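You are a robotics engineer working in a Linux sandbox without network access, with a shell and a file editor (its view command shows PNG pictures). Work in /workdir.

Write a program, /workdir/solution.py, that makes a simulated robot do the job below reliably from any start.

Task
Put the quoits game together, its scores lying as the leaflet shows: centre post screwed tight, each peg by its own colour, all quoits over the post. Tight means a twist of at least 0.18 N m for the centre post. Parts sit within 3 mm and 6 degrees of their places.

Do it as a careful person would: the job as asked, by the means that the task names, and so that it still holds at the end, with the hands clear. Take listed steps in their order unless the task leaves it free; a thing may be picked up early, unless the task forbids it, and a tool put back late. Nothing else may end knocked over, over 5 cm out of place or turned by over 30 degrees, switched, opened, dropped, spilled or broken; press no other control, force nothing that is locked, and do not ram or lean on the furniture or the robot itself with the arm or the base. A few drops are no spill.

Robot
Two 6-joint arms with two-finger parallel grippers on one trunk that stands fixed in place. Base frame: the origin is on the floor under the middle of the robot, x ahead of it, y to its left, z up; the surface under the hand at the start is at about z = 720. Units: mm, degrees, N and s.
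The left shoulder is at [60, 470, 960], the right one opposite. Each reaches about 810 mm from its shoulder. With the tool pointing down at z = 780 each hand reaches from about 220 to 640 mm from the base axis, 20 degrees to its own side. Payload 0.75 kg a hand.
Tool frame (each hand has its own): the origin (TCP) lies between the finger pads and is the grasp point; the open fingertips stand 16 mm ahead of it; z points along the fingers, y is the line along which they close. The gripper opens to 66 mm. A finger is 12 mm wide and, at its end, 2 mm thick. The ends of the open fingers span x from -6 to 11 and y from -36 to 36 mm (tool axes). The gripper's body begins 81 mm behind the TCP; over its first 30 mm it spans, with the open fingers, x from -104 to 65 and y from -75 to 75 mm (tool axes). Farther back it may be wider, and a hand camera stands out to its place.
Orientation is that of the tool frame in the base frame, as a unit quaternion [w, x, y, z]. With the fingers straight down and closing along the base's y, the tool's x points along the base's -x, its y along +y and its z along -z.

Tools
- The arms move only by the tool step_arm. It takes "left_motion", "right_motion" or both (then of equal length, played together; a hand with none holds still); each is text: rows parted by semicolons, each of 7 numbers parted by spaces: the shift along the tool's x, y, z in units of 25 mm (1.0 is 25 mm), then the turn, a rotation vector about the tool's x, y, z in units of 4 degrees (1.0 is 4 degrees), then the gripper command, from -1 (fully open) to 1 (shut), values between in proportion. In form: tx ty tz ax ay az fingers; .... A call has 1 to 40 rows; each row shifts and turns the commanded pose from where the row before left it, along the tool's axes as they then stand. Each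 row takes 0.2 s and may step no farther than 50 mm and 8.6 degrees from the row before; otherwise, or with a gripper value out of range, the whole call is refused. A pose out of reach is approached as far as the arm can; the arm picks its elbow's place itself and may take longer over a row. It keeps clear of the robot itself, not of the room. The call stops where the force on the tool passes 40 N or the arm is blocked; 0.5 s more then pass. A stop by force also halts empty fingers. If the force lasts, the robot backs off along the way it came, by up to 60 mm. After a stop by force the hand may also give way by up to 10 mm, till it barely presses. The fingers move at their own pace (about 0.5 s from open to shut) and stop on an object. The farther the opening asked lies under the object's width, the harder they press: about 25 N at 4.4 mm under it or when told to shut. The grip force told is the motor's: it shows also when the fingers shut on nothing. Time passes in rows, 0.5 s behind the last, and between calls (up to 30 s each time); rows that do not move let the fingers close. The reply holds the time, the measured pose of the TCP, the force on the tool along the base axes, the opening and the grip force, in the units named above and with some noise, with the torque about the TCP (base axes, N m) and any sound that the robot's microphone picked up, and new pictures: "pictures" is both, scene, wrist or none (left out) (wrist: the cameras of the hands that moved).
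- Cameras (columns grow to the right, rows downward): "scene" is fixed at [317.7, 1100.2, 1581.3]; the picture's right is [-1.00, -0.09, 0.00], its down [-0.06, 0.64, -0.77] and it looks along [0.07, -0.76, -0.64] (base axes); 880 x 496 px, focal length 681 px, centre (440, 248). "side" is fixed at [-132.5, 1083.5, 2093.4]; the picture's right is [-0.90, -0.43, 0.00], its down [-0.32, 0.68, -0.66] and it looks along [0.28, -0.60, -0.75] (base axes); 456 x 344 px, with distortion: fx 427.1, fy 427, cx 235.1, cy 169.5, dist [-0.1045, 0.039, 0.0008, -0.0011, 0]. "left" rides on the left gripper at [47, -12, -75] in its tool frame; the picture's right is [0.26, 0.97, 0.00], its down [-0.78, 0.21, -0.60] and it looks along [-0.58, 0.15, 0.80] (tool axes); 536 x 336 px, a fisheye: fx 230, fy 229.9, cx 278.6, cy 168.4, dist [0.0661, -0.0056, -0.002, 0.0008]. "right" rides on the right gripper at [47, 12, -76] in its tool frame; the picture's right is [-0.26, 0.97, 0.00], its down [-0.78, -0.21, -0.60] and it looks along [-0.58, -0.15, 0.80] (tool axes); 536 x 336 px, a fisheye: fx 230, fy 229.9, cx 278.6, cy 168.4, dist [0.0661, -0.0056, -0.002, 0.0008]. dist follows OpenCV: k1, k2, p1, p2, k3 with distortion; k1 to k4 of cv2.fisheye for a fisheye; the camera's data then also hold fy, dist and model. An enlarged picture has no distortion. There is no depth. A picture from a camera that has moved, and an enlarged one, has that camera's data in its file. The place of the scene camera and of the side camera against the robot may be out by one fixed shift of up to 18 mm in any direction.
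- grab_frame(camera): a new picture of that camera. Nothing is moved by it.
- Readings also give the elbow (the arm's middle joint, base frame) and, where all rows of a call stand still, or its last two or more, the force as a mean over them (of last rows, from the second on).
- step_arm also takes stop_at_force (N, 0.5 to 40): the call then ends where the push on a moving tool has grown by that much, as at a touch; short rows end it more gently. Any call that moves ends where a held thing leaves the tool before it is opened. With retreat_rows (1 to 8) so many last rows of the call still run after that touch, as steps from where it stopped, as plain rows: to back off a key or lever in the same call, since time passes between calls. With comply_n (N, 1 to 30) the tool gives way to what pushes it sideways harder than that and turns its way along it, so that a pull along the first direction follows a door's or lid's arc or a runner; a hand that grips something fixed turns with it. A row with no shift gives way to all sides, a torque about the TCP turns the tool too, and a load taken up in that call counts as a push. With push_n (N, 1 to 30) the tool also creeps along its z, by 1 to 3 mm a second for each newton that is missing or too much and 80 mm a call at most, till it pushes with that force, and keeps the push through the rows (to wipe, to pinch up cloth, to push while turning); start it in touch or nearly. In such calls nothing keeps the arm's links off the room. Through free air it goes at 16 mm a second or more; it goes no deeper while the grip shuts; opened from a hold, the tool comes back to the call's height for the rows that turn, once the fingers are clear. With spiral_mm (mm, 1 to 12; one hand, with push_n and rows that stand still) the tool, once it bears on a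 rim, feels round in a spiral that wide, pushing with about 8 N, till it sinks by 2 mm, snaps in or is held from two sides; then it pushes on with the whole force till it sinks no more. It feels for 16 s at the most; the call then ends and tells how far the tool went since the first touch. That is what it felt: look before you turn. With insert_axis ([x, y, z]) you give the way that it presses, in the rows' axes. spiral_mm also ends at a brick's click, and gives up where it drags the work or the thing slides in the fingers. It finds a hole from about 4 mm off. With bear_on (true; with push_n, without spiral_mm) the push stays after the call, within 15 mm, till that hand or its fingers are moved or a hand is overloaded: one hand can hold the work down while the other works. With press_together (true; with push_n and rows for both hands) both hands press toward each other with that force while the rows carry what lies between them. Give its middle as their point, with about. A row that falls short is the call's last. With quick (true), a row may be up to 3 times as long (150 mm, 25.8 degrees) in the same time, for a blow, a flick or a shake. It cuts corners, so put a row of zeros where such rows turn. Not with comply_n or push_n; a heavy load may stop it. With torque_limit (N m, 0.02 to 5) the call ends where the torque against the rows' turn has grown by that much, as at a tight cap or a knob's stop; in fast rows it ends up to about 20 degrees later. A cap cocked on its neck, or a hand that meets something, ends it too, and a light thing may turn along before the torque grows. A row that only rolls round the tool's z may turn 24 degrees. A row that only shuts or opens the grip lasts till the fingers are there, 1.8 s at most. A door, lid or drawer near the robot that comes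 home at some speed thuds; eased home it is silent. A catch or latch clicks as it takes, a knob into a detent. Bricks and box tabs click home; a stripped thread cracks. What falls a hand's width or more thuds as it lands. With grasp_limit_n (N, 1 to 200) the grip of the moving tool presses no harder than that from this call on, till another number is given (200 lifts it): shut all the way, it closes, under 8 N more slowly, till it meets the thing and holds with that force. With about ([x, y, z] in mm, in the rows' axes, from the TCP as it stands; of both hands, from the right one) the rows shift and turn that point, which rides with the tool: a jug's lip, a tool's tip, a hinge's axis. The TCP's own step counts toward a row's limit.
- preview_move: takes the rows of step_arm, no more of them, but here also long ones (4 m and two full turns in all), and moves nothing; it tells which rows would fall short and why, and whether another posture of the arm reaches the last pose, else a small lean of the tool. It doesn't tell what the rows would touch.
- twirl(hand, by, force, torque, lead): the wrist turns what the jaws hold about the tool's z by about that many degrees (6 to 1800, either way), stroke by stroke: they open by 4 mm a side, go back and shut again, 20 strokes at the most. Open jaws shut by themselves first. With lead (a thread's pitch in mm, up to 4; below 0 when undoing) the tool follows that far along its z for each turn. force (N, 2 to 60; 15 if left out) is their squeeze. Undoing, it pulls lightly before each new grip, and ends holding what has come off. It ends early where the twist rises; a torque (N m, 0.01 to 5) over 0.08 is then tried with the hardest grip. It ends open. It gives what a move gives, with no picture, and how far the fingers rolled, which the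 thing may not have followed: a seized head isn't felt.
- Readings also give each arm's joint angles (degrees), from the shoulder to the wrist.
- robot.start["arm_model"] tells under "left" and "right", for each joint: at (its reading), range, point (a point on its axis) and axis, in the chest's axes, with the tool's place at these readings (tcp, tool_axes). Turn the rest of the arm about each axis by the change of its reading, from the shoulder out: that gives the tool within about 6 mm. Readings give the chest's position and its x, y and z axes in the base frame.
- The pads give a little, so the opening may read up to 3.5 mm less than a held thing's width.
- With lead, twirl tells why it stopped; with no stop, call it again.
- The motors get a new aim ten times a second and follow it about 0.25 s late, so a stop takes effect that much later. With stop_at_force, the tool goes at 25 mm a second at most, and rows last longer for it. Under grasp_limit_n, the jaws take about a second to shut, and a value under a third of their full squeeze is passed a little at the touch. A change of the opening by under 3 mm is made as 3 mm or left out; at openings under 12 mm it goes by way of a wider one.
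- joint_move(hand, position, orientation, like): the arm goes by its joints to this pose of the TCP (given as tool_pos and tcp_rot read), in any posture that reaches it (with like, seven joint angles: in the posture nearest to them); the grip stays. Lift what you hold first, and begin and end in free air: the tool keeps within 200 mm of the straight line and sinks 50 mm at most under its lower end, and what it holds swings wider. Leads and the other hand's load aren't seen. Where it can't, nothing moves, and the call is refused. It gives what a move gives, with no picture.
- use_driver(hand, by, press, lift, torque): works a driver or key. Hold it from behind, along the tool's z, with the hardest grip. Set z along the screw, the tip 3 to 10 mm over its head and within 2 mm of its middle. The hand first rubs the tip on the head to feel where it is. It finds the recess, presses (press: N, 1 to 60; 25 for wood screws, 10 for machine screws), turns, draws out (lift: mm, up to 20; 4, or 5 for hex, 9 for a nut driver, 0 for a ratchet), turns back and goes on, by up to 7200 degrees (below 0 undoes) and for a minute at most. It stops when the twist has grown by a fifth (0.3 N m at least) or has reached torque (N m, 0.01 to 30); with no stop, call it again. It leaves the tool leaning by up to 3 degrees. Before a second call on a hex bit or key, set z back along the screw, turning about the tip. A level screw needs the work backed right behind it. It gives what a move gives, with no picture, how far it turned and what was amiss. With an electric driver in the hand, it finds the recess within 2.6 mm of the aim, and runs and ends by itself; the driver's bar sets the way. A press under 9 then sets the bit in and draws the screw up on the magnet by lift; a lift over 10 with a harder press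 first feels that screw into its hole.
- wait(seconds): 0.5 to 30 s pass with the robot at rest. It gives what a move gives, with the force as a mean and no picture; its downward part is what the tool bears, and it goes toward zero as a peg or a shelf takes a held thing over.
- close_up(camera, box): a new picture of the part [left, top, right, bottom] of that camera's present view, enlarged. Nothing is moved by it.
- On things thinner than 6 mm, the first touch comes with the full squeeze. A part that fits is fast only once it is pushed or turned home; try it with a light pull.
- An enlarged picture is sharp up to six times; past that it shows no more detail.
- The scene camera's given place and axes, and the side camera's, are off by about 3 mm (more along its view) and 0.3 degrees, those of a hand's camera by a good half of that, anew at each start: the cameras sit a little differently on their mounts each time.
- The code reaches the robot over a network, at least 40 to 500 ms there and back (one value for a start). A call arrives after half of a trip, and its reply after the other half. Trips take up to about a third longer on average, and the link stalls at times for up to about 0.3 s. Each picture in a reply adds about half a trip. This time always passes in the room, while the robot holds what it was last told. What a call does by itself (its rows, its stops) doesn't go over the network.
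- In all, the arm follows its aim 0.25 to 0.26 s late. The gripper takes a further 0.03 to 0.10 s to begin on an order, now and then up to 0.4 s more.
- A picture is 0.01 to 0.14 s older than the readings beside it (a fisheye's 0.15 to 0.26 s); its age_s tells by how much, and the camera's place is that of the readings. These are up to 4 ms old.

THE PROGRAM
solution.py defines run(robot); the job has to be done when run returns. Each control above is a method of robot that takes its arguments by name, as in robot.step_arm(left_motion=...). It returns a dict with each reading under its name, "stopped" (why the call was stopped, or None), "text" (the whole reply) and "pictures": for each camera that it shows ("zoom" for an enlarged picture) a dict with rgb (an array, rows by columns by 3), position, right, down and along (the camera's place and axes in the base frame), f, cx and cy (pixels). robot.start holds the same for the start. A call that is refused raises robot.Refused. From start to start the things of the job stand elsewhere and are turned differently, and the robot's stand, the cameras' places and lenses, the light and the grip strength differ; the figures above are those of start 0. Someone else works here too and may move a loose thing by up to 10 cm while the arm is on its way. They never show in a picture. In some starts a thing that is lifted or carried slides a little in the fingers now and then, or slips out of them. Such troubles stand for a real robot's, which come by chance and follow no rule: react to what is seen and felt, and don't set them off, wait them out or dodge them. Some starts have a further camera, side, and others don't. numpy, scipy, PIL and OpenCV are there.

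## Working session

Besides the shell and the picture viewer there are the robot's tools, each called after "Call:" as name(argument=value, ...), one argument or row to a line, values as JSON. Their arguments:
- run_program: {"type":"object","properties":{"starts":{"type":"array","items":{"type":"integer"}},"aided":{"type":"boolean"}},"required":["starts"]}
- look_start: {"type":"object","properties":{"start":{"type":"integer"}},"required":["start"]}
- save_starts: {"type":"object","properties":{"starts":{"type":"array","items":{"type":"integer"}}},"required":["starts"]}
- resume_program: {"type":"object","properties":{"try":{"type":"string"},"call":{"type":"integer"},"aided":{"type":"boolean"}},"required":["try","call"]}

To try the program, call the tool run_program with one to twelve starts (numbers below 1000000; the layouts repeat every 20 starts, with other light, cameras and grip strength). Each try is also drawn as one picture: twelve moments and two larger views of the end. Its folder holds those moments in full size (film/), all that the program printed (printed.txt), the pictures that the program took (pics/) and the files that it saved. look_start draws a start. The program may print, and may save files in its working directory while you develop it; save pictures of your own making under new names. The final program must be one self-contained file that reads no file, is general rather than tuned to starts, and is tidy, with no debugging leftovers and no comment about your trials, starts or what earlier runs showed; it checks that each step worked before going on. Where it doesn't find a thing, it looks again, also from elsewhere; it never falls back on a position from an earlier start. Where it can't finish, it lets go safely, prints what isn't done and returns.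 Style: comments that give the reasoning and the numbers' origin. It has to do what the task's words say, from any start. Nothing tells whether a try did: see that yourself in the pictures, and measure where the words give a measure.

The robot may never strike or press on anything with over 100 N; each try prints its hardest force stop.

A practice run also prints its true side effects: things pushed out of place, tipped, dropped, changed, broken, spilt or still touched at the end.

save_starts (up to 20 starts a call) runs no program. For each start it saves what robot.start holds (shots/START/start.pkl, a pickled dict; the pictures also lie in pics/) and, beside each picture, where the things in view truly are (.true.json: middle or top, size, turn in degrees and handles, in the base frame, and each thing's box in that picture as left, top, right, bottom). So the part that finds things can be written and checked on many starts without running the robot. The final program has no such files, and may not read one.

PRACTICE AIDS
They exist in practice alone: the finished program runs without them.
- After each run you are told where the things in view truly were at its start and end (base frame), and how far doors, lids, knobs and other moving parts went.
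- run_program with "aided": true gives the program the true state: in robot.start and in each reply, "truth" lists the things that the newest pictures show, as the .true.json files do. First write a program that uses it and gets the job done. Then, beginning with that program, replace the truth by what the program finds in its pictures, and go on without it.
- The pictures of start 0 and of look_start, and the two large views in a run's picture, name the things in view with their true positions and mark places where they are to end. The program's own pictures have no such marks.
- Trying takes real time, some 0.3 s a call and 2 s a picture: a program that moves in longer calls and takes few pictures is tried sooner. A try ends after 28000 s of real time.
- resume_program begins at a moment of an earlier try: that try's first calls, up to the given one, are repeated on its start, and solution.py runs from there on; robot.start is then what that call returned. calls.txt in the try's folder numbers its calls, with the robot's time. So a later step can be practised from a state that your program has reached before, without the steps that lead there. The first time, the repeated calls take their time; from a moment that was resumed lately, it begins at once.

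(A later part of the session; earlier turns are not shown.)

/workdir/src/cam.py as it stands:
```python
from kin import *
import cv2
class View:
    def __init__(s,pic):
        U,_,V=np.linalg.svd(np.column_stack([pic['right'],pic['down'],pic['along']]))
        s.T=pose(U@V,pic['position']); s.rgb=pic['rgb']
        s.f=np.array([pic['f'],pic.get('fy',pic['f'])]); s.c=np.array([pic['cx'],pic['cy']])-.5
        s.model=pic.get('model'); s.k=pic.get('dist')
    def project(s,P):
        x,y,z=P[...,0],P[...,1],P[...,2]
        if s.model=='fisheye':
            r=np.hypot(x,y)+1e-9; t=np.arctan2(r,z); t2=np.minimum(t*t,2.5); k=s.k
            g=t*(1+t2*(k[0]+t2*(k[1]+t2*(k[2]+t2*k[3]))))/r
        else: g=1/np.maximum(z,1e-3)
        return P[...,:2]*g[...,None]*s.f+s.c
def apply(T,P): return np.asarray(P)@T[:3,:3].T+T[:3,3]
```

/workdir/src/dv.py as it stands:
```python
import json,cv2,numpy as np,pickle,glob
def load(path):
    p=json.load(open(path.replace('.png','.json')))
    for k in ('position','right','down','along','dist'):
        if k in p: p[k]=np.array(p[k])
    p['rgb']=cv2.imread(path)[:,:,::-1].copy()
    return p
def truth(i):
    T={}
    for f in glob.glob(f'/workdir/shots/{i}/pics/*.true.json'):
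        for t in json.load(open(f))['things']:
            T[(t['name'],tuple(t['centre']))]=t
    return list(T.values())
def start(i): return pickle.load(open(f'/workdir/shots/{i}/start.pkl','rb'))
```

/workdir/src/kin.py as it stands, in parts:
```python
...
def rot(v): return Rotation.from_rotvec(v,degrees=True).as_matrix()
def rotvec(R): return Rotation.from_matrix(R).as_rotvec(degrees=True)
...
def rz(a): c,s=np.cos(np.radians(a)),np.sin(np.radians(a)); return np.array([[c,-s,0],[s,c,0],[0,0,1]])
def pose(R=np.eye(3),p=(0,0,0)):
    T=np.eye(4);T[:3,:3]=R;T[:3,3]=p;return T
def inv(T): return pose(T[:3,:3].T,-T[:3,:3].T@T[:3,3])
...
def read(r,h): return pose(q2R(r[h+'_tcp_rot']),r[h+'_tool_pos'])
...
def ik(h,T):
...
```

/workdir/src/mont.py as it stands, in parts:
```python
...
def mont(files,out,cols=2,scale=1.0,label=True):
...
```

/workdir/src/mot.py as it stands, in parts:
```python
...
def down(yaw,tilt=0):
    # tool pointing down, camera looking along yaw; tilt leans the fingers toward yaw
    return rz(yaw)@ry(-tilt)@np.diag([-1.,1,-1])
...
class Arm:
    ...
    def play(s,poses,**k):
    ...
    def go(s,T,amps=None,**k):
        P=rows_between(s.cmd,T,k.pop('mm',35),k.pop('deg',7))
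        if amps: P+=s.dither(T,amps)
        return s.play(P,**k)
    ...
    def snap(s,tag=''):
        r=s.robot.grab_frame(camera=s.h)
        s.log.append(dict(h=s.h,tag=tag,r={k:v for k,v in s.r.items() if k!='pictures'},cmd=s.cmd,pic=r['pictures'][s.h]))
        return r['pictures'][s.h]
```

View /workdir/v/a.png

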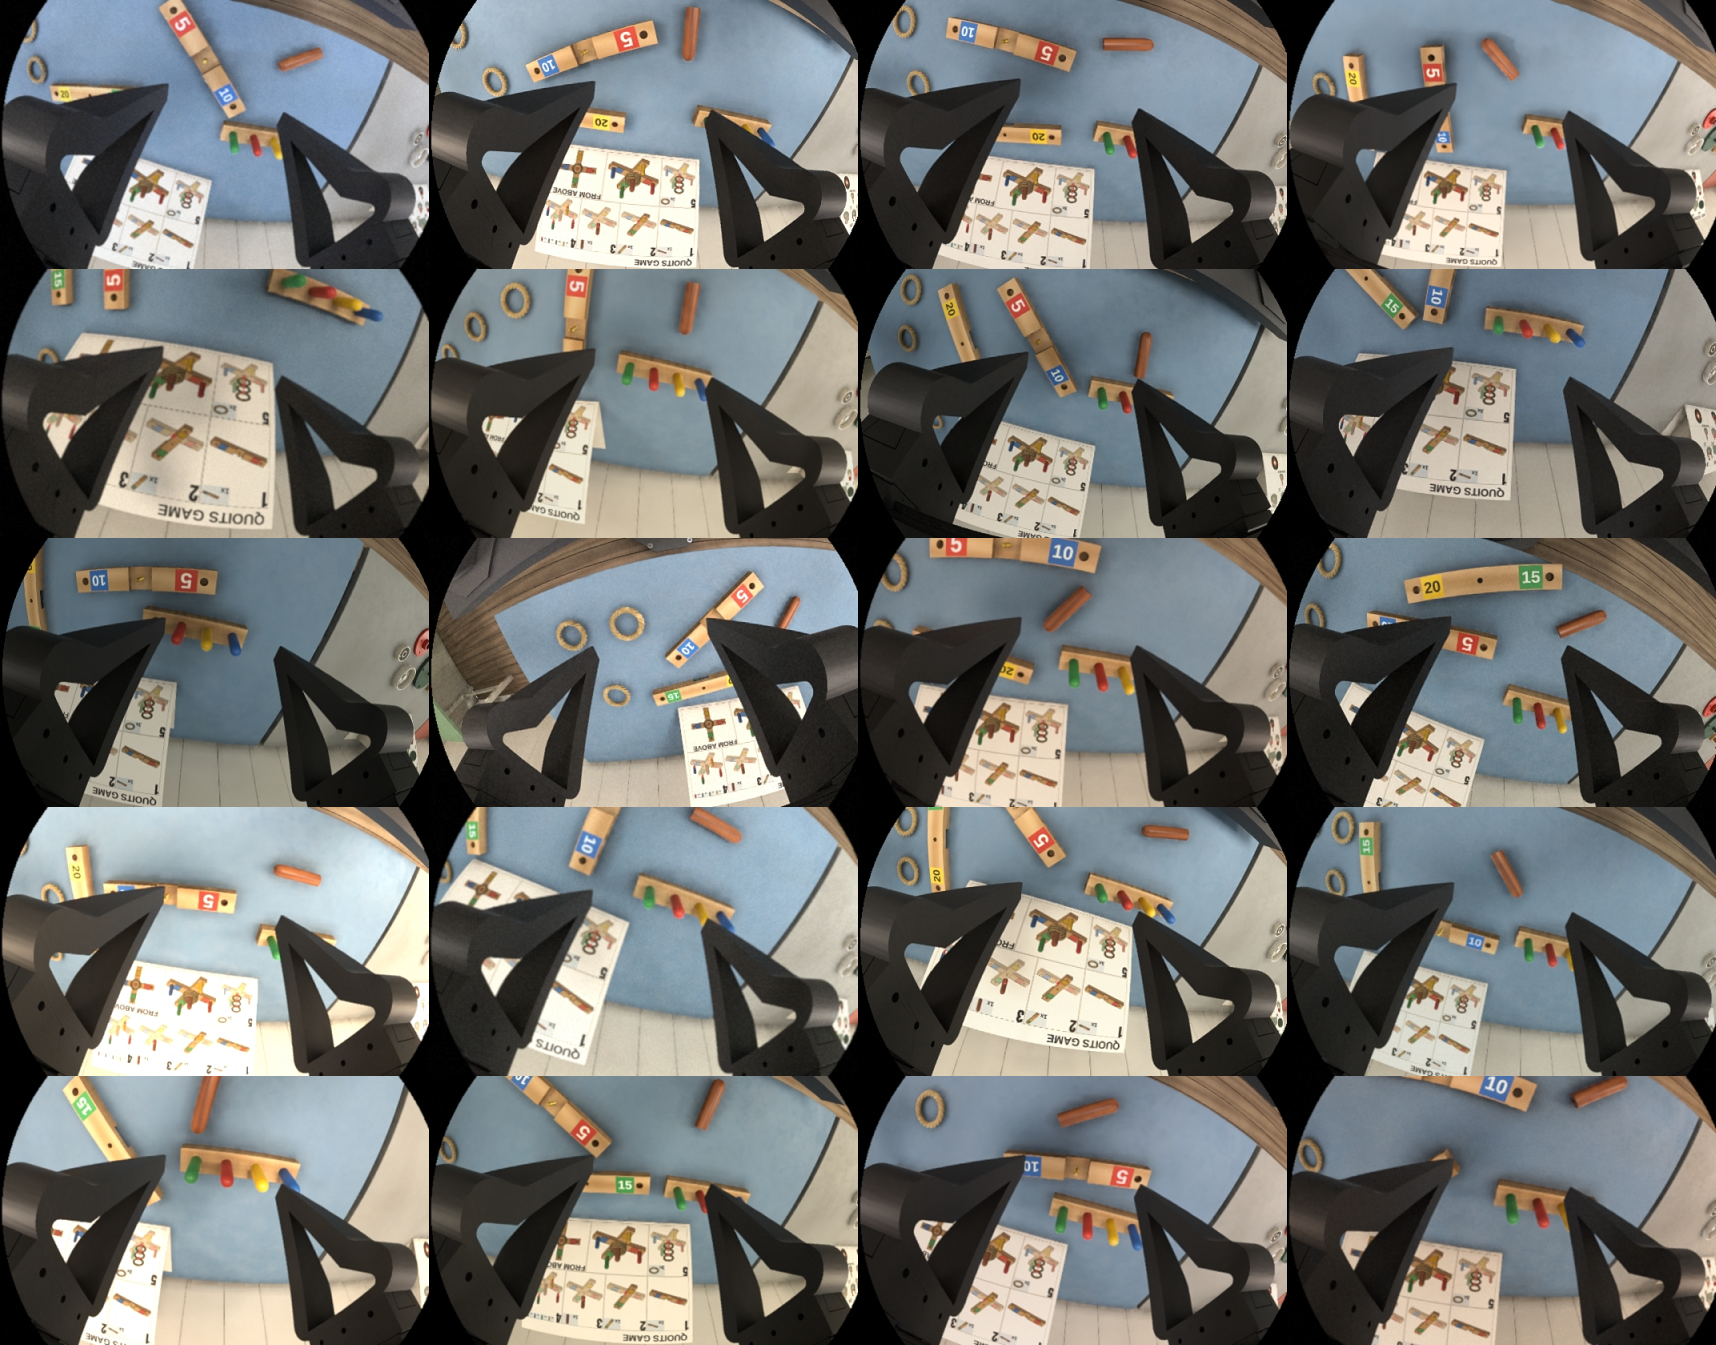

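```bash
cd /workdir; cat > src/vis0.py <<'EOF'
from cam import *
# edge kinds: colour direction that is higher on the inner side
KINDS={'wood':(1,0,-1),'crease':(.33,.33,.33),'hole':(-.4,-.4,-.2),'red':(0,-1,0),'blue':(-.8,0,.3),'green':(-1,0,0),'yellow':(0,0,-1)}
KN=list(KINDS); KW=np.array([KINDS[k] for k in KN],'f4')
def seg(a,b,inw,kind,step=4,trim=1.5):
    a,b=np.array(a,float),np.array(b,float);L=np.linalg.norm(b-a);t=(b-a)/L
    s=np.linspace(trim,L-trim,max(2,int(L/step)))
    n=len(s); return np.column_stack([a+s[:,None]*t,np.tile(t,(n,1)),np.tile(inw,(n,1)),np.full(n,KN.index(kind))])
def circ(c,r,kind,n=20):
    a=np.arange(n)*2*np.pi/n;u=np.column_stack([np.cos(a),np.sin(a),0*a])
    return np.column_stack([c+r*u,np.cross([0,0,1],u),-u,np.full(n,KN.index(kind))])
def bar_edges(lower,eye):
    E=[]
    spans=[(-140,-22.6),(22.6,140)]
    for sy in(-1,1):
        y=22*sy; seen=eye[1]*sy>22
        for a,b in (spans if lower else [(-140,140)]):
            E.append(seg((a,y,24),(b,y,24),(0,-sy,0),'crease' if seen else 'wood'))
        if seen:
            for a,b in ([(-140,140)] if lower else spans): E.append(seg((a,y,0),(b,y,0),(0,0,1),'wood'))
    for sx,col in zip((-1,1),('red','blue') if lower else ('yellow','green')):
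        x=140*sx; seen=eye[0]*sx>140
        E.append(seg((x,-22,24),(x,22,24),(-sx,0,0),'crease' if seen else 'wood',2.5))
        if seen: E.append(seg((x,-22,0),(x,22,0),(0,0,1),'wood',2.5))
        E.append(circ((118*sx,0,24),7.5,'hole'))
        for xx,d in((66,1),(106,-1)): E.append(seg((xx*sx,-20,24),(xx*sx,20,24),(d*sx,0,0),col,2.5))
    if not lower: E.append(circ((0,0,24),4.8,'hole',14))
    return np.vstack(E)
def sample(img,uv): return cv2.remap(img,uv[...,0].astype('f4'),uv[...,1].astype('f4'),cv2.INTER_LINEAR,borderMode=cv2.BORDER_CONSTANT)
def prep(v):
    v.img=cv2.GaussianBlur(v.rgb.astype('f4'),(0,0),0.8)
    m=v.img.max(2); dark=((m<0.55*np.percentile(m,70))&(v.img[...,0]-v.img[...,2]<18)&(v.img[...,2]-v.img[...,0]<18)).astype('u1')
    v.dark=cv2.dilate(cv2.morphologyEx(dark,cv2.MORPH_OPEN,np.ones((7,7))),np.ones((7,7)))
    v.dark[:3]=1;v.dark[-3:]=1;v.dark[:,:3]=1;v.dark[:,-3:]=1
def twist(x): return pose(rot(x[3:]),x[:3])
def measure(v,M,E,R):
    P=apply(M,E[:,:3]); uv=v.project(P)
    t=v.project(P+.5*E[:,3:6]@M[:3,:3].T)-uv; t/=np.linalg.norm(t,axis=1)[:,None]+1e-9
    n=np.column_stack([t[:,1],-t[:,0]]); w=v.project(P+.5*E[:,6:9]@M[:3,:3].T)-uv
    n*=np.sign((n*w).sum(1))[:,None]
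    s=np.arange(-R-1,R+1.01,.5); G=uv[:,None]+s[None,:,None]*n[:,None]
    I=sum(sample(v.img,G+d*t[:,None]) for d in(-1,0,1))/3
    k=E[:,9].astype(int); f=(I*KW[k][:,None]).sum(2); g=f[:,2:]-f[:,:-2]
    ss=s[1:-1]; j=np.argmax(g[:,1:-1]*np.exp(-.5*(ss[1:-1]/(R+1))**2),1)+1; i=np.arange(len(j))
    a,b,c=g[i,j-1],g[i,j],g[i,j+1]; ok=(b>=a)&(b>=c)&(b>4)
    d=ss[j]+.25*(a-c)/np.minimum(a-2*b+c,-1e-6)
    q=uv+d[:,None]*n; H,W=v.dark.shape; qi=np.round(q).astype(int)
    ok&=(P[:,2]>5)&(qi[:,0]>=0)&(qi[:,0]<W)&(qi[:,1]>=0)&(qi[:,1]<H)
    ok[ok]&=v.dark[qi[ok,1],qi[ok,0]]==0
    return ok,q,n,k,b
def fit(v,M,edges,sig=(20,20,20,6,6,6),ranges=(8,5,3,2,2)):
    M0=M; x=np.zeros(6+len(KN)); Pi=np.diag(1/np.r_[sig,[.4]*len(KN)]**2)
    for R in ranges:
        E=edges(inv(M)[:3,3]); ok,q,n,k,b=measure(v,M,E,R); P,q,n,k=E[ok,:3],q[ok],n[ok],k[ok]
        if ok.sum()<10: return None
        for it in range(4):
            f=lambda y:((v.project(apply(M0@twist(y),P))-q)*n).sum(1)
            r0=f(x[:6]); J=np.column_stack([(f(x[:6]+.01*e)-r0)/.01 for e in np.eye(6)]+[k==i for i in range(len(KN))]); r=r0+x[6:][k]
            c=max(.5,R/3/(1+it*.5)); w=1/(1+(r/c)**2)**2/.7**2
            H=J.T@(J*w[:,None])+Pi; x=x-np.linalg.solve(H,J.T@(w*r)+Pi@x)
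        M=M0@twist(x[:6])
    return dict(M=M,cov=np.linalg.inv(H)[:6,:6],n=int((abs(r)<.8).sum()),rms=np.median(abs(r)),bias=x[6:],q=q,r=r,k=k,P=P)
def coarse(v,T,lower,rng=36):
    C=inv(v.T); I=v.img+6; a=np.log(I[...,0]/I[...,1]); b=np.log(I[...,2]/I[...,1]); warm=np.clip((a-b-.1)/.25,-1,1)*(v.dark==0)
    maps={'wood':warm,'red':np.clip((a-.45)/.2,-1,1),'blue':np.clip((b-a-.55)/.2,-1,1),'green':np.clip((-a-b-.4)/.2,-1,1),'yellow':np.clip((-b-.6)/.2,-1,1),'out':-warm}
    pts={'wood':[(x,y,24) for x in(-135,-60,-45,-30,30,45,60,135) for y in(-18,0,18)],'out':[(x,y,24) for x in range(-130,131,26) for y in(-30,30)]+[(x,y,24) for x in(-148,148) for y in(-15,0,15)]}
    for sx,col in zip((-1,1),('red','blue') if lower else ('yellow','green')): pts[col]=[(sx*x,y,24) for x in(69,86,103) for y in(-17,0,17)]
    best=(-1e9,);g=np.arange(-rng,rng+1,3.);D=np.stack(np.meshgrid(g,g,[0]),-1).reshape(-1,1,3)
    for yw in range(-8,9,2):
        T1=T@pose(rz(yw)); sc=sum(sample((maps[k]*(v.dark==0)).astype('f4'),v.project(apply(C,apply(T1,p)+D))).sum(1) for k,p in pts.items())
        i=sc.argmax()
        if sc[i]>best[0]: best=(sc[i],pose(p=D[i,0])@T1)
    return best[1]
def draw(v,F,s=1):
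    im=cv2.resize(v.rgb[:,:,::-1],None,fx=s,fy=s,interpolation=cv2.INTER_CUBIC)
    for f in F:
        for q,r in zip(f['q'],f['r']): cv2.circle(im,tuple(np.round((q+.5)*s-.5).astype(int).tolist()),1,(0,255,0) if abs(r)<.8 else (255,0,255),-1)
    return im
EOF
cat > /tmp/r.py <<'EOF'
import sys; sys.path.insert(0,'/workdir/src')
from dv import *; from vis0 import *; from mont import mont
np.set_printoptions(precision=1,suppress=True,linewidth=220)
ims=[]
for st in (0,5):
    t=[t for t in truth(st) if 'lower' in t['name']][0]; TB=pose(rz(t['yaw']),t['centre'][:2]+[720]); out=[]
    for k,e in enumerate(pickle.load(open(f'runs/004_start{st}/log.pkl','rb'))):
        v=View(e['pic']);prep(v); Tr=read(e['r'],'left')
        f=fit(v,inv(v.T)@coarse(v,TB,True),lambda eye:bar_edges(True,eye))
        if f is None: continue
        Tt=TB@inv(f['M'])@inv(v.T)@Tr
        e.update(Tt=Tt,cov=f['cov'],n=f['n'],TB=TB,M=f['M']);out.append(e)
        if k<16: print(k,f['n'],'%.2f'%f['rms'],ik('left',Tr),'dp',Tt[:3,3]-Tr[:3,3],'dR',rotvec(Tt[:3,:3]@Tr[:3,:3].T),'dq',ik('left',Tt)-ik('left',Tr),np.sqrt(np.diag(f['cov']))[2:])
        if k<3: ims.append(draw(v,[f]))
    pickle.dump(out,open(f'/tmp/cal{st}.pkl','wb'))
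mont(ims,'v/a.png',3)
EOF
python3 /tmp/r.py
```

```text
0 126 0.09 [48.9 21.4 94.   4.9 69.4 44.2] dp [-3.2  9.   5.6] dR [-2.2  2.8 -4.3] dq [-1.9 -1.4  1.4  3.1  1.1 -7.5] [0.7 2.5 0.4 0.1]
1 159 0.13 [38.8 19.5 96.3  0.  64.4 91.4] dp [-0.5  3.2  1.7] dR [-1.   3.2 -4.1] dq [-1.5  0.7 -1.4  2.8  2.8 -6.8] [0.8 0.8 0.4 0.1]
2 184 0.11 [43.5 29.2 83.3 -0.  68.1 76.5] dp [-1.1  3.3  1.5] dR [-0.3  3.3 -4.3] dq [-1.2  0.8 -1.7  2.4  3.2 -6.3] [0.8 0.7 0.4 0.1]
3 138 0.08 [ 39.2  19.9 103.5  11.4  51.  -62.4] dp [2.3 8.1 1.6] dR [-1.4  2.7 -4.3] dq [-2.6  0.6 -1.   3.6  3.3 -8.4] [1.8 0.7 0.4 0.1]
4 195 0.11 [ 38.   19.6 101.7   0.4  60.  -86.1] dp [ 2.4  8.  -0.4] dR [-1.6  3.9 -3.6] dq [-2.8  0.9 -1.3  3.8  2.8 -8.3] [0.8 0.7 0.3 0.1]
5 265 0.14 [ 35.1  22.3  95.3   0.   62.6 -18.3] dp [-0.8  6.7  1.6] dR [-1.   3.6 -4.2] dq [-1.9  0.6 -1.2  3.   3.2 -7.4] [0.2 0.5 0.2 0.1]
6 227 0.13 [ 40.7  13.3 111.4   2.8  57.7  47. ] dp [-1.   3.4  3.3] dR [-0.7  3.6 -3.9] dq [-1.7  0.7 -1.6  2.7  3.6 -6.9] [0.4 0.7 0.3 0.1]
7 213 0.10 [ 32.3  20.3 102.9  -0.1  57.1 -35.8] dp [-0.6  5.9  1.7] dR [-0.8  3.3 -4. ] dq [-1.8  0.7 -1.4  2.6  3.3 -7.1] [0.3 0.6 0.2 0.1]
8 81 0.07 [42.2 22.7 97.9 -0.  59.5 26.3] dp [0.9 6.7 1.8] dR [-0.4  4.  -4.3] dq [-2.1  0.9 -1.7  3.1  3.8 -7.9] [0.8 1.8 0.6 0.1]
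9 275 0.10 [41.6 24.7 89.2  8.7 66.4 85.9] dp [0.1 2.9 3.9] dR [-1.4  2.9 -4.5] dq [-1.5  0.7 -1.6  2.8  3.3 -6.7] [0.3 0.6 0.2 0.1]
10 156 0.11 [43.1 31.3 84.8 -0.2 64.2 70.6] dp [-1.1  3.6  1.2] dR [-0.3  3.4 -4.1] dq [-1.2  0.8 -1.6  2.5  3.2 -6.4] [0.7 0.7 0.3 0.1]
11 50 0.08 [ 42.   29.6  92.1   0.2  58.7 -58.1] dp [ 1.9 10.6  1. ] dR [-1.5  4.  -4. ] dq [-2.8  0.3 -0.6  4.1  2.7 -8.9] [2.7 1.9 1.1 0.2]
12 187 0.10 [ 44.4  20.9 104.   -1.   64.4  -4.2] dp [-0.6  7.5  3.6] dR [-1.4  3.8 -4. ] dq [-2.1 -0.1 -0.4  2.7  2.4 -7.7] [0.4 0.8 0.3 0.1]
13 100 0.12 [39.4 29.1 91.6 -0.1 59.4 43.9] dp [-2.5  4.3  1.9] dR [-0.5  2.7 -3.9] dq [-1.1  0.1 -0.6  2.3  2.4 -6.2] [2.6 1.  1.6 0.1]
14 200 0.11 [ 35.7  13.3 112.    0.1  54.8  31.5] dp [-1.9  3.9  2. ] dR [-0.8  3.2 -3.8] dq [-1.6  0.4 -1.   2.8  2.9 -7. ] [0.3 0.7 0.3 0.1]
15 284 0.11 [ 31.1  19.  103.8   1.2  54.  -14.6] dp [-0.7  5.6  1.1] dR [-0.8  3.3 -4.1] dq [-1.8  0.8 -1.5  3.   3.4 -7.4] [0.2 0.5 0.2 0.1]
0 280 0.09 [48.6 41.1 60.9  4.2 83.3 45.4] dp [-3.3 -0.4  2.1] dR [-1.3 -1.1  0.9] dq [ 0.3 -2.   3.2  0.1 -3.   1. ] [0.4 0.6 0.2 0.1]
1 197 0.10 [40.6 39.1 64.3 -0.1 77.8 93.1] dp [-1.1 -4.3  0.3] dR [-1.8 -1.1  0.8] dq [ 0.2 -1.2  2.   0.7 -2.9  0.8] [0.3 0.7 0.3 0.1]
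2 257 0.11 [44.3 53.9 38.5 -0.4 88.2 77.7] dp [-3.  -4.4  0.5] dR [-1.6 -1.1  0.7] dq [ 0.4 -2.2  4.1  0.4 -3.8  1.1] [0.2 0.5 0.2 0.1]
3 148 0.11 [ 40.9  37.5  74.2   9.4  63.  -57.9] dp [-1.9 -3.6  1.3] dR [-1.8 -1.5  1. ] dq [ 0.4 -1.5  2.6  0.5 -3.6  0.6] [0.2 0.6 0.2 0.1]
4 205 0.08 [ 40.   37.5  71.5   0.   72.5 -84. ] dp [-1.4 -6.5  0.1] dR [-1.8 -1.6  1.3] dq [ 0.5 -1.1  1.9  0.4 -3.3  1.7] [0.6 0.6 0.3 0.1]
5 149 0.08 [ 37.5  41.3  62.4  -0.2  76.7 -16. ] dp [-3.  -6.2  1.1] dR [-0.5 -1.8  0.8] dq [ 1.  -1.1  1.8 -0.7 -2.4  2. ] [2.  0.8 0.5 0.1]
6 149 0.10 [42.1 29.8 84.8  2.6 67.9 48.8] dp [-2.5 -5.1 -0.1] dR [-1.3 -1.5  0.8] dq [ 0.7 -0.9  1.6  0.  -2.7  1.4] [0.5 0.9 0.3 0.1]
7 240 0.12 [ 35.3  37.3  73.8  -0.1  69.  -32.6] dp [-0.7 -4.   0.9] dR [-1.4 -1.3  0.6] dq [ 0.3 -1.   1.6  0.4 -2.5  0.7] [0.2 0.5 0.2 0.1]
8 111 0.11 [43.3 41.3 65.3 -0.6 73.7 27.5] dp [-3.7 -2.1  0.7] dR [-1.8 -1.7  0.1] dq [ 0.4 -2.2  4.   0.1 -4.3  0.5] [2.2 0.9 0.5 0.2]
9 259 0.10 [42.8 45.9 51.8  7.8 82.7 89.7] dp [-2.6 -4.2  0.8] dR [-1.5 -1.1  0.9] dq [ 0.4 -1.6  2.9  0.4 -3.2  0.8] [0.2 0.6 0.2 0.1]
10 242 0.10 [43.8 54.4 42.1 -0.3 84.2 71.4] dp [-2.7 -4.8  0.1] dR [-1.4 -1.1  0.7] dq [ 0.4 -1.6  3.1  0.2 -3.2  1.2] [0.2 0.5 0.2 0.1]
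11 173 0.12 [ 43.   49.8  55.9  -0.3  75.2 -56.8] dp [-1.  -5.   0.5] dR [-1.3 -0.9  0.6] dq [ 0.3 -0.8  1.4  0.4 -2.2  0.9] [0.1 0.5 0.1 0. ]
12 132 0.07 [44.9 38.2 74.5 -1.1 77.  -4.1] dp [ 0.6 -5.5 -0.3] dR [-1.6 -0.9  0. ] dq [ 0.2 -0.4  0.7  0.5 -2.   0.1] [0.4 1.7 0.2 0.1]
13 140 0.08 [40.8 48.6 55.7 -0.4 76.1 45. ] dp [-3.2 -5.   2.4] dR [-1.6 -1.2  0.8] dq [ 0.5 -1.6  2.7  0.4 -3.   1.1] [1.4 0.6 0.3 0.1]
14 129 0.11 [38.3 29.5 85.8 -0.1 65.3 34.2] dp [-3.5 -6.2  1.7] dR [-0.5 -1.7  0.9] dq [ 1.1 -0.9  1.2 -0.8 -1.9  2.4] [1.8 0.7 0.3 0.1]
15 140 0.07 [ 34.1  35.8  74.9   0.5  66.  -11. ] dp [-2.  -3.2  3.5] dR [-1.2 -1.4  0.7] dq [ 0.4 -1.4  1.9  0.2 -2.3  1. ] [1.7 0.7 0.4 0.2]
```

View /workdir/v/a.png

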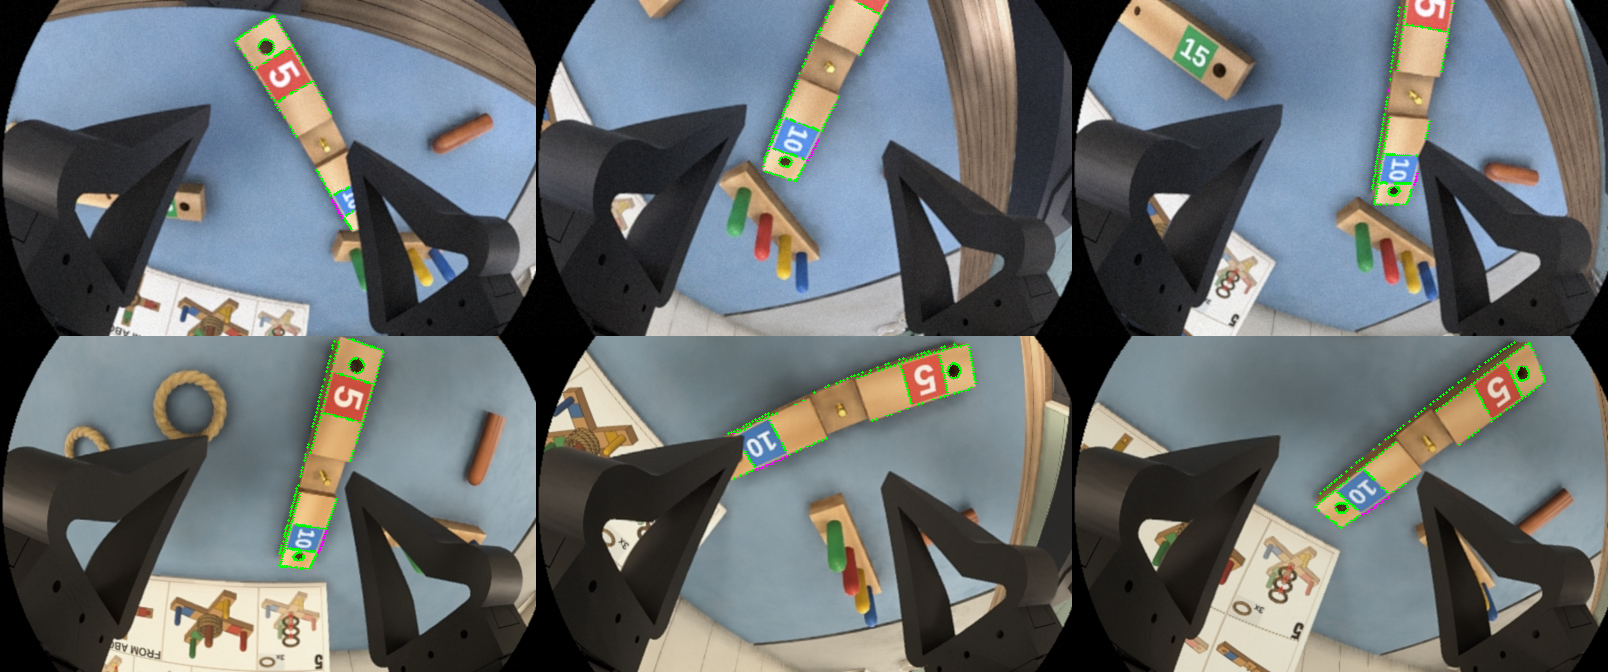

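```bash
cd /workdir; cat > /tmp/r.py <<'EOF'
import sys; sys.path.insert(0,'/workdir/src')
from dv import *; from vis0 import *
from scipy.optimize import least_squares
np.set_printoptions(precision=2,suppress=True,linewidth=220)
def log(T): return np.r_[T[:3,3],rotvec(T[:3,:3])]
def grav(q):
    a1=np.radians(q[1]+11.3);a2=np.radians(q[1]+q[2]-90);a3=a2+np.radians(q[4])
    w=.1*np.cos(a3)*.7; e=w+.3*np.cos(a2); return np.array([e+.45*np.sin(a1),e,w])
def model(x,e,use):
    Tr=read(e['r'],'left');q=ik('left',Tr);T=Tr
    if 'q' in use:
        dq=x[12:18].copy()
        if 'g' in use: dq[[1,2,4]]+=x[18:21]*grav(q)
        if 'b' in use: dq+=x[27:33]*np.clip((ik('left',e['cmd'])-q)/.3,-1,1)
        T=fk('left',q+dq)
    if 'az' in use or 'w' in use:
        A=rz(-q[0]) if 'az' in use else np.eye(3)
        T=pose(rot(A@x[21:24])@T[:3,:3],T[:3,3]+A@x[24:27])
    return T@twist(x[6:12])
for st in (0,5):
    D=[e for e in pickle.load(open(f'/tmp/cal{st}.pkl','rb'))[:30] if e['n']>130]
    for use in (['q'],['q','g'],['q','g','b'],['az'],['w'],['q','g','az'],['q','g','az','b']):
        def res(x,raw=False):
            o=[]
            for e in D:
                Tr=read(e['r'],'left');Tc=model(x,e,use)@inv(Tr)@View(e['pic']).T
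                d=log(inv(e['M'])@inv(Tc)@e['TB']@twist(x[:6]))
                o.append(d if raw else np.linalg.solve(np.linalg.cholesky(e['cov']+np.diag([.3,.3,.3,.1,.1,.1])**2),d))
            return np.array(o) if raw else np.r_[np.ravel(o),x/np.array([.4,.4,.1,.02,.02,.3]+[2,2,2,.2,.2,.2]+[5]*6+[10]*3+[5,5,5,10,10,10]+[1]*6)]
        s=least_squares(res,np.zeros(33));x=s.x
        print(st,use,'chi2 %.0f of %d'%(2*s.cost,6*len(D)),res(x,True).std(0)); print('   he',x[6:12],'q',x[12:18],'g',x[18:21],'R',x[21:27],'b',x[27:])
EOF
python3 /tmp/r.py
```

```text
0 ['q'] chi2 394 of 126 [0.91 0.55 0.62 0.31 0.25 0.24]
   he [ 2.55 -0.99 -1.99  0.12 -0.13  0.01] q [-1.7   0.76 -1.11  2.67  2.79 -6.  ] g [0. 0. 0.] R [0. 0. 0. 0. 0. 0.] b [0. 0. 0. 0. 0. 0.]
0 ['q', 'g'] chi2 383 of 126 [0.92 0.53 0.61 0.3  0.24 0.24]
   he [ 2.61 -1.   -2.31  0.11 -0.15  0.01] q [-1.71  1.24 -1.21  2.7   2.85 -5.96] g [-0.7  -0.21  3.04] R [0. 0. 0. 0. 0. 0.] b [0. 0. 0. 0. 0. 0.]
0 ['q', 'g', 'b'] chi2 276 of 126 [0.77 0.46 0.62 0.32 0.24 0.19]
   he [ 2.63 -0.81 -1.71  0.18 -0.1   0.01] q [-1.73  1.26 -1.3   2.72  2.74 -6.03] g [-0.88  0.19  1.61] R [ 0.  0.  0. -0.  0. -0.] b [-0.04  0.05 -0.03 -0.17  0.05 -0.27]
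0 ['az'] chi2 827 of 126 [1.23 1.01 0.8  0.44 0.32 0.28]
   he [ 3.01 -1.6   1.92 -0.27 -0.18  1.91] q [ 0.  0. -0. -0.  0.  0.] g [-0.  0.  0.] R [-2.81  2.2  -1.76 -2.28  4.71  3.65] b [0. 0. 0. 0. 0. 0.]
0 ['w'] chi2 933 of 126 [1.41 1.13 0.79 0.43 0.32 0.28]
   he [ 3.08 -1.73  2.22 -0.29 -0.2   1.58] q [ 0. -0. -0. -0.  0. -0.] g [-0.  0. -0.] R [-0.72  3.6  -2.07  2.    5.13  4.15] b [0. 0. 0. 0. 0. 0.]
0 ['q', 'g', 'az'] chi2 351 of 126 [0.91 0.52 0.66 0.35 0.24 0.22]
   he [ 2.65 -1.5  -2.67 -0.11 -0.17  0.01] q [-0.81  6.19 -4.15  1.97  2.99 -5.74] g [-5.    2.97 -8.04] R [-0.85 -0.91  0.65 -7.46  4.77 11.23] b [0. 0. 0. 0. 0. 0.]
0 ['q', 'g', 'az', 'b'] chi2 247 of 126 [0.74 0.47 0.67 0.34 0.25 0.16]
   he [ 2.68 -1.31 -0.78 -0.02 -0.13  0.01] q [-0.76  4.82 -3.42  1.65  2.88 -7.26] g [-3.91  2.32 -2.06] R [-1.05 -0.54  2.51 -5.33  4.27  9.28] b [-0.03  0.05 -0.03 -0.19  0.06 -0.28]
5 ['q'] chi2 730 of 138 [0.91 1.18 1.13 0.36 0.3  0.32]
   he [ 0.89  0.73 -3.86 -0.07 -0.3  -0.  ] q [ 0.58  0.4  -0.04  0.08 -1.66  1.27] g [0. 0. 0.] R [0. 0. 0. 0. 0. 0.] b [0. 0. 0. 0. 0. 0.]
5 ['q', 'g'] chi2 687 of 138 [0.9  1.16 1.16 0.33 0.28 0.32]
   he [ 0.69  0.67 -3.78 -0.07 -0.19 -0.  ] q [ 0.6  -0.03 -0.86  0.05 -1.99  1.25] g [  0.17   4.9  -10.99] R [0. 0. 0. 0. 0. 0.] b [0. 0. 0. 0. 0. 0.]
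5 ['q', 'g', 'b'] chi2 554 of 138 [0.89 0.99 1.13 0.32 0.3  0.26]
   he [ 0.84  0.57 -3.84 -0.07 -0.13 -0.  ] q [ 0.58 -0.2  -0.47  0.2  -1.81  1.05] g [ 0.66  2.57 -6.97] R [ 0.  0. -0. -0.  0.  0.] b [-0.07 -0.06 -0.12 -0.26  0.02 -0.33]
5 ['az'] chi2 760 of 138 [0.93 1.21 1.22 0.27 0.26 0.36]
   he [ 0.37  0.75 -6.43 -0.04 -0.06 -0.41] q [ 0.  0. -0.  0.  0.  0.] g [-0.  0.  0.] R [-0.24 -1.81  0.69  2.3  -5.21 -5.75] b [0. 0. 0. 0. 0. 0.]
5 ['w'] chi2 829 of 138 [0.96 1.25 1.17 0.27 0.26 0.36]
   he [ 0.35  0.8  -6.44 -0.06 -0.01 -0.03] q [ 0. -0. -0. -0. -0.  0.] g [ 0.  0. -0.] R [-1.38 -1.22  1.34 -1.65 -5.27 -5.82] b [0. 0. 0. 0. 0. 0.]
5 ['q', 'g', 'az'] chi2 645 of 138 [0.89 1.19 1.11 0.3  0.27 0.32]
   he [ 0.52  0.58 -4.66 -0.06 -0.1  -0.  ] q [ 0.08 -0.33 -0.63  0.2  -1.99  1.57] g [ 0.35  2.37 -6.29] R [ 0.09  0.36 -0.63 -4.41 -4.03 -4.93] b [0. 0. 0. 0. 0. 0.]
5 ['q', 'g', 'az', 'b'] chi2 499 of 138 [0.86 1.05 1.06 0.28 0.29 0.26]
   he [ 0.63  0.46 -4.1  -0.05 -0.03 -0.  ] q [ 0.17 -0.27 -0.29  0.33 -2.05  0.92] g [ 0.81 -0.95  2.41] R [ 0.14  0.74 -0.1  -6.81 -3.19 -3.86] b [-0.08 -0.09 -0.13 -0.23  0.05 -0.33]
```

```bash
cd /workdir; cat > /tmp/r.py <<'EOF'
import sys; sys.path.insert(0,'/workdir/src')
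from dv import *; from vis0 import *; from mont import mont
np.set_printoptions(precision=2,suppress=True,linewidth=220)
rows={}; pts=[]
for st in range(20):
  TT=truth(st); s=start(st)
  for h in ('left','right'):
    v=View(s['pictures'][h]);prep(v); best=None
    for t in TT:
        if 'bar' in t['name']:
            lo='lower' in t['name']; TB=pose(rz(t['yaw']),t['centre'][:2]+[720])
            f=fit(v,inv(v.T)@coarse(v,TB,lo,45),lambda eye:bar_edges(lo,eye),sig=(12,12,6,3,3,6))
            if f and f['n']>110 and (best is None or f['n']>best[0]): best=(f['n'],f['M']@inv(TB),lo)
    if best is None: continue
    C=best[1]; S={}
    def samp(n,P):
        uv=np.round(v.project(apply(C,P))).astype(int); uv=uv[(uv>=0).all(1)&(uv[:,0]<536)&(uv[:,1]<336)]
        uv=uv[v.dark[uv[:,1],uv[:,0]]==0]
        if len(uv)>3: S.setdefault(n,[]).append(v.img[uv[:,1],uv[:,0]])
    for t in TT:
        T=pose(rz(t['yaw']),t['centre'][:2]+[720]); n=t['name']
        if 'bar' in n and ('lower' in n)==best[2]:
            samp('wood',apply(T,[(x,y,24) for x in(-50,-40,40,50) for y in(-8,0,8)]))
            for sg,c in zip((-1,1),('red','blue') if 'lower' in n else ('yellow','green')):
                samp(c,apply(T,[(sg*x,y,24) for x in(72,80,86,92,100) for y in(-15.5,15.5)]))
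            samp('table',apply(T,[(x,y,0) for x in(-50,0,50) for y in(-70,70)]))
        if 'peg' in n: samp(n.split()[0]+'peg',apply(T,[(0,0,z) for z in range(50,85,5)]))
        if 'post' in n: samp('post',apply(T,[(x,y,13) for x in(-5,0,5) for y in(-5,0,5)]))
    for n,c in S.items():
        m=np.median(np.vstack(c),0)+6; rows.setdefault(n,[]).append([np.log(m[0]/m[1]),np.log(m[2]/m[1]),np.log(m.mean()),st*2+(h=='left')])
tb={int(r[3]):np.array(r[:3]) for r in rows['table']}
im=np.full((700,800,3),255,'u1')
col=dict(wood=(60,140,200),red=(0,0,255),blue=(255,0,0),table=(180,150,110),yellow=(0,200,220),green=(0,160,0),post=(30,50,120))
for g in np.arange(-2,2,.25): cv2.line(im,(int(350+g*300),0),(int(350+g*300),700),(220,220,220) if g else (0,0,0)); cv2.line(im,(0,int(220-g*300)),(800,int(220-g*300)),(220,220,220) if g else (0,0,0))
for n,r in rows.items():
    r=np.array([x for x in r if int(x[3]) in tb]); d=r[:,:3]-np.array([tb[int(i)] for i in r[:,3]])
    print(n.ljust(10),len(r),np.median(r[:,:3],0),np.percentile(r[:,:3],[5,95],0).T.ravel(),'rel',np.median(d,0),np.percentile(d,[5,95],0).T.ravel())
    for x in r: cv2.circle(im,(int(350+x[0]*300),int(220-x[1]*300)),4,col[n.replace('peg','')],1 if 'peg' in n else -1)
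cv2.imwrite('v/a.png',im)
EOF
python3 /tmp/r.py
```

```text
wood       27 [ 0.23 -0.37  5.18] [ 0.15  0.29 -0.42 -0.32  4.91  5.36] rel [ 0.35 -0.44  0.16] [ 0.25  0.4  -0.49 -0.41  0.11  0.25]
red        13 [ 0.81 -0.21  4.87] [ 0.7   0.91 -0.27 -0.12  4.56  5.  ] rel [ 0.9  -0.28 -0.15] [ 0.82  1.06 -0.34 -0.26 -0.24  0.07]
blue       12 [-0.4   0.38  4.91] [-0.51 -0.3   0.31  0.45  4.53  5.04] rel [-0.26  0.29 -0.11] [-0.36 -0.22  0.27  0.33 -0.22  0.02]
table      28 [-0.14  0.08  5.02] [-0.17 -0.06  0.03  0.12  4.7   5.23] rel [0. 0. 0.] [0. 0. 0. 0. 0. 0.]
redpeg     15 [ 0.98 -0.21  4.38] [ 0.85  1.05 -0.28 -0.12  4.13  4.54] rel [ 1.12 -0.28 -0.58] [ 0.95  1.18 -0.36 -0.24 -0.77 -0.33]
greenpeg   12 [-0.65 -0.58  4.33] [-0.69 -0.49 -0.62 -0.5   4.2   4.47] rel [-0.51 -0.67 -0.6 ] [-0.56 -0.38 -0.72 -0.62 -0.79 -0.42]
yellowpeg  9 [ 0.29 -1.32  4.75] [ 0.24  0.43 -1.42 -1.04  4.47  4.96] rel [ 0.41 -1.4  -0.22] [ 0.37  0.53 -1.51 -1.1  -0.42  0.04]
post       21 [ 0.47 -0.37  4.73] [ 0.39  0.51 -0.45 -0.25  4.33  5.11] rel [ 0.6  -0.44 -0.23] [ 0.54  0.65 -0.54 -0.36 -0.7  -0.08]
yellow     13 [ 0.13 -0.89  5.25] [ 0.03  0.19 -1.13 -0.61  5.07  5.36] rel [ 0.28 -0.99  0.23] [ 0.15  0.35 -1.23 -0.7   0.17  0.28]
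green      12 [-0.53 -0.57  4.81] [-0.64 -0.48 -0.64 -0.49  4.62  5.05] rel [-0.4  -0.64 -0.18] [-0.49 -0.32 -0.71 -0.58 -0.28 -0.14]
bluepeg    4 [-0.42  0.41  4.42] [-0.5  -0.25  0.3   0.45  4.19  4.67] rel [-0.32  0.35 -0.51] [-0.38 -0.12  0.23  0.35 -0.65 -0.23]
```

View /workdir/v/a.png

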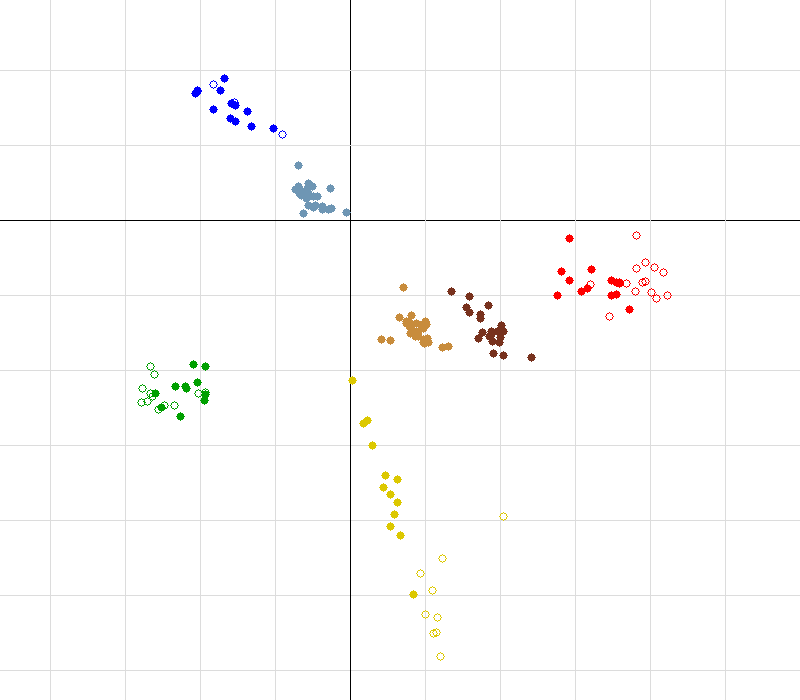

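```bash
cd /workdir; cat > solution.py <<'EOF'
import sys; sys.path.insert(0,'/workdir/src')
from mot import *
from cam import *
def run(robot):
    log=[]
    L=Arm(robot,'left',log);R=Arm(robot,'right',log)
    R.go(pose(down(0),(350,-350,1000)))
    sc=View(robot.start['pictures']['scene'])
    p=np.array([380,230,900.]); d=p-sc.T[:3,3]; d/=np.linalg.norm(d)
    z=np.array([0,0,-1.]); z-=d*(d@z); z/=np.linalg.norm(z)
    for k,Rm in enumerate([np.column_stack([-d,np.cross(z,-d),z]),np.column_stack([np.cross(-d,z),-d,z])]):
        T=pose(Rm,p); print(ik('left',T))
        r=robot.joint_move(hand='left',position=list(p),orientation=list(np.roll(Rotation.from_matrix(Rm).as_quat(),1))); L.r=r; L.cmd=T; print(r['text'][:200])
        u=sc.project(apply(inv(sc.T),p-70*z))
        r=robot.close_up(camera='scene',box=[int(u[0]-150),int(u[1]-110),int(u[0]+150),int(u[1]+110)])
        log.append(dict(tag='ext',T=L.T,pic=r['pictures']['zoom']))
    r=robot.joint_move(hand='left',position=[380,600,830],orientation=[0,0,1,0]); L.r=r; L.cmd=pose(down(0),(380,600,830))
    for g in (-1,-.5,0,.5,1):
        L.grip=g; L.play([L.cmd]*4); L.snap('g'); print(L.r['left_width'],L.r['left_grip_force'])
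        r=robot.close_up(camera='left',box=[190,60,370,200]); log.append(dict(tag='z',w=L.r['left_width'],T=L.T,pic=r['pictures']['zoom']))
    # how near the platform may the hand come
    for yaw in (0,90,180):
      for zz in (735,800,860):
        o=[]
        for x in range(300,100,-10):
            D=inv(L.cmd)@pose(down(yaw if yaw<180 else -170),(x,300,zz)); D0=inv(L.cmd)@pose(down(yaw if yaw<180 else -170),(380,300,zz)); D1=inv(D0)@D
            t=robot.preview_move(left_motion='; '.join(' '.join('%.4f'%x for x in [*A[:3,3]/25,*rotvec(A[:3,:3])/4,1]) for A in (D0,D1)))['text']
            if 'short' in t and 'would fall' in t: print(yaw,zz,x,t[:160]); break
    pickle.dump(log,open('log.pkl','wb'))
EOF
```

```text
(no output)
```

Call:
run_program(
  starts=[3],
)

```text
start 3: the program ran to its end; ended at 49 s after 135 calls; force stops 0; side effects: none; picture: runs/005_start3/film.png
truly, at the start (base frame, mm): lower cross bar middle [519.0, 17.0, 739.0], turned 9.0 degrees; upper cross bar middle [552.0, -201.0, 732.0], turned -2.0 degrees; red quoit peg middle [531.0, 310.0, 772.0], turned -89.0 degrees; blue quoit peg middle [529.0, 414.0, 772.0], turned -89.0 degrees; green quoit peg middle [532.0, 258.0, 772.0], turned -89.0 degrees; yellow quoit peg middle [530.0, 362.0, 772.0], turned -89.0 degrees; rope quoit middle [324.0, -359.0, 727.0], turned 163.0 degrees; rope quoit middle [504.0, -323.0, 727.0], turned 147.0 degrees; rope quoit middle [692.0, -387.0, 727.0], turned -97.0 degrees; centre post middle [384.0, 137.0, 733.0], turned 51.0 degrees
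truly, at the end (base frame, mm): lower cross bar middle [519.0, 17.0, 739.0], turned 9.0 degrees; upper cross bar middle [552.0, -201.0, 732.0], turned -2.0 degrees; red quoit peg middle [531.0, 310.0, 772.0], turned -89.0 degrees; blue quoit peg middle [529.0, 414.0, 772.0], turned -89.0 degrees; green quoit peg middle [532.0, 258.0, 772.0], turned -89.0 degrees; yellow quoit peg middle [530.0, 362.0, 772.0], turned -89.0 degrees; rope quoit middle [324.0, -359.0, 727.0], turned 163.0 degrees; rope quoit middle [504.0, -323.0, 727.0], turned 147.0 degrees; rope quoit middle [692.0, -387.0, 727.0], turned -97.0 degrees; centre post middle [384.0, 137.0, 733.0], turned 51.0 degrees; ant moat middle [415.0, 963.0, 731.0], turned -89.0 degrees
[ 45.33  39.73  71.   -18.08 108.42 -25.2 ]
clock: 3.6
left_tool_pos: [378.4, 228.1, 895.7]
left_tcp_rot: [-0.3, 0.54, 0.758, 0.21]
left_contact_force: [-0.4, -0.2, 1.5]
left_ft_torque: [-0.05, -0.07, 0.05]
left_width: 66.0
left_grip_force: 0.1
[ 45.33  39.73  71.   -18.08 108.42  64.8 ]
clock: 6.0
left_tool_pos: [378.1, 229.2, 894.9]
left_tcp_rot: [-0.066, -0.147, 0.917, 0.364]
left_contact_force: [0.6, 0.0, 1.5]
left_ft_torque: [-0.03, -0.01, -0.05]
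left_width: 66.0
left_grip_force:
66.0 0.1
50.0 0.1
33.0 0.1
17.0 0.1
0.0 21.7
0 735 230 left hand would fall short: row 2 (row 2: the arm would meet the robot's body; short by 13.0 mm and 0.0 degrees; no clear posture reaches the last pose from her
0 800 190 left hand would fall short: row 2 (row 2: the arm would meet the robot's body; short by 8.0 mm and 0.0 degrees; no clear posture reaches the last pose from here
90 735 240 left hand would fall short: row 2 (row 2: the arm would meet the robot's body; short by 13.0 mm and 0.0 degrees; no clear posture reaches the last pose from her
90 800 190 left hand would fall short: row 2 (row 2: the arm would meet the robot's body; short by 10.0 mm and 0.0 degrees; no clear posture reaches the last pose from her
180 735 280 left hand would fall short: row 2 (row 2: the arm would meet the robot's body; short by 4.0 mm and 0.0 degrees; no clear posture reaches the last pose from here
180 800 190 left hand would fall short: row 2 (row 2: the arm would meet the robot's body; short by 14.0 mm and 0.0 degrees; no clear posture reaches the last pose from her
```

```bash
cd /workdir; cat > /tmp/r.py <<'EOF'
import sys; sys.path.insert(0,'/workdir/src')
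from dv import *; from cam import *; from mont import mont
log=pickle.load(open('runs/005_start3/log.pkl','rb'))
ims=[]
for e,ax in zip([e for e in log if e['tag']=='ext'],(1,0)):
    v=View(e['pic']); s=3.2
    A,Z=np.meshgrid(np.arange(-130,130,1/s),np.arange(-190,30,1/s)); P=np.zeros(A.shape+(3,)); P[...,ax]=A;P[...,2]=Z
    uv=v.project(apply(inv(v.T)@e['T'],P)).astype('f4'); im=cv2.remap(v.rgb[:,:,::-1],uv[...,0],uv[...,1],cv2.INTER_CUBIC)
    im=(255*(im/255.)**.55).astype('u1')
    for a in range(-120,130,20): cv2.line(im,(int((a+130)*s),0),(int((a+130)*s),999),(0,200,0) if a else (0,0,255),1)
    for z in range(-180,30,20): cv2.line(im,(0,int((z+190)*s)),(999,int((z+190)*s)),(0,200,0) if z else (0,0,255),1)
    ims.append(im)
mont(ims,'v/a.png',2)
g=[e['pic']['rgb'][:,:,::-1] for e in log if e['tag']=='g'];z=[e['pic']['rgb'][60:396,:,::-1] for e in log if e['tag']=='z']
mont([(255*(i/255.)**.6).astype('u1') for i in [g[0],g[2],g[4],z[0],z[2],z[4]]],'v/b.png',3)
EOF
python3 /tmp/r.py
```

```text
(no output)
```

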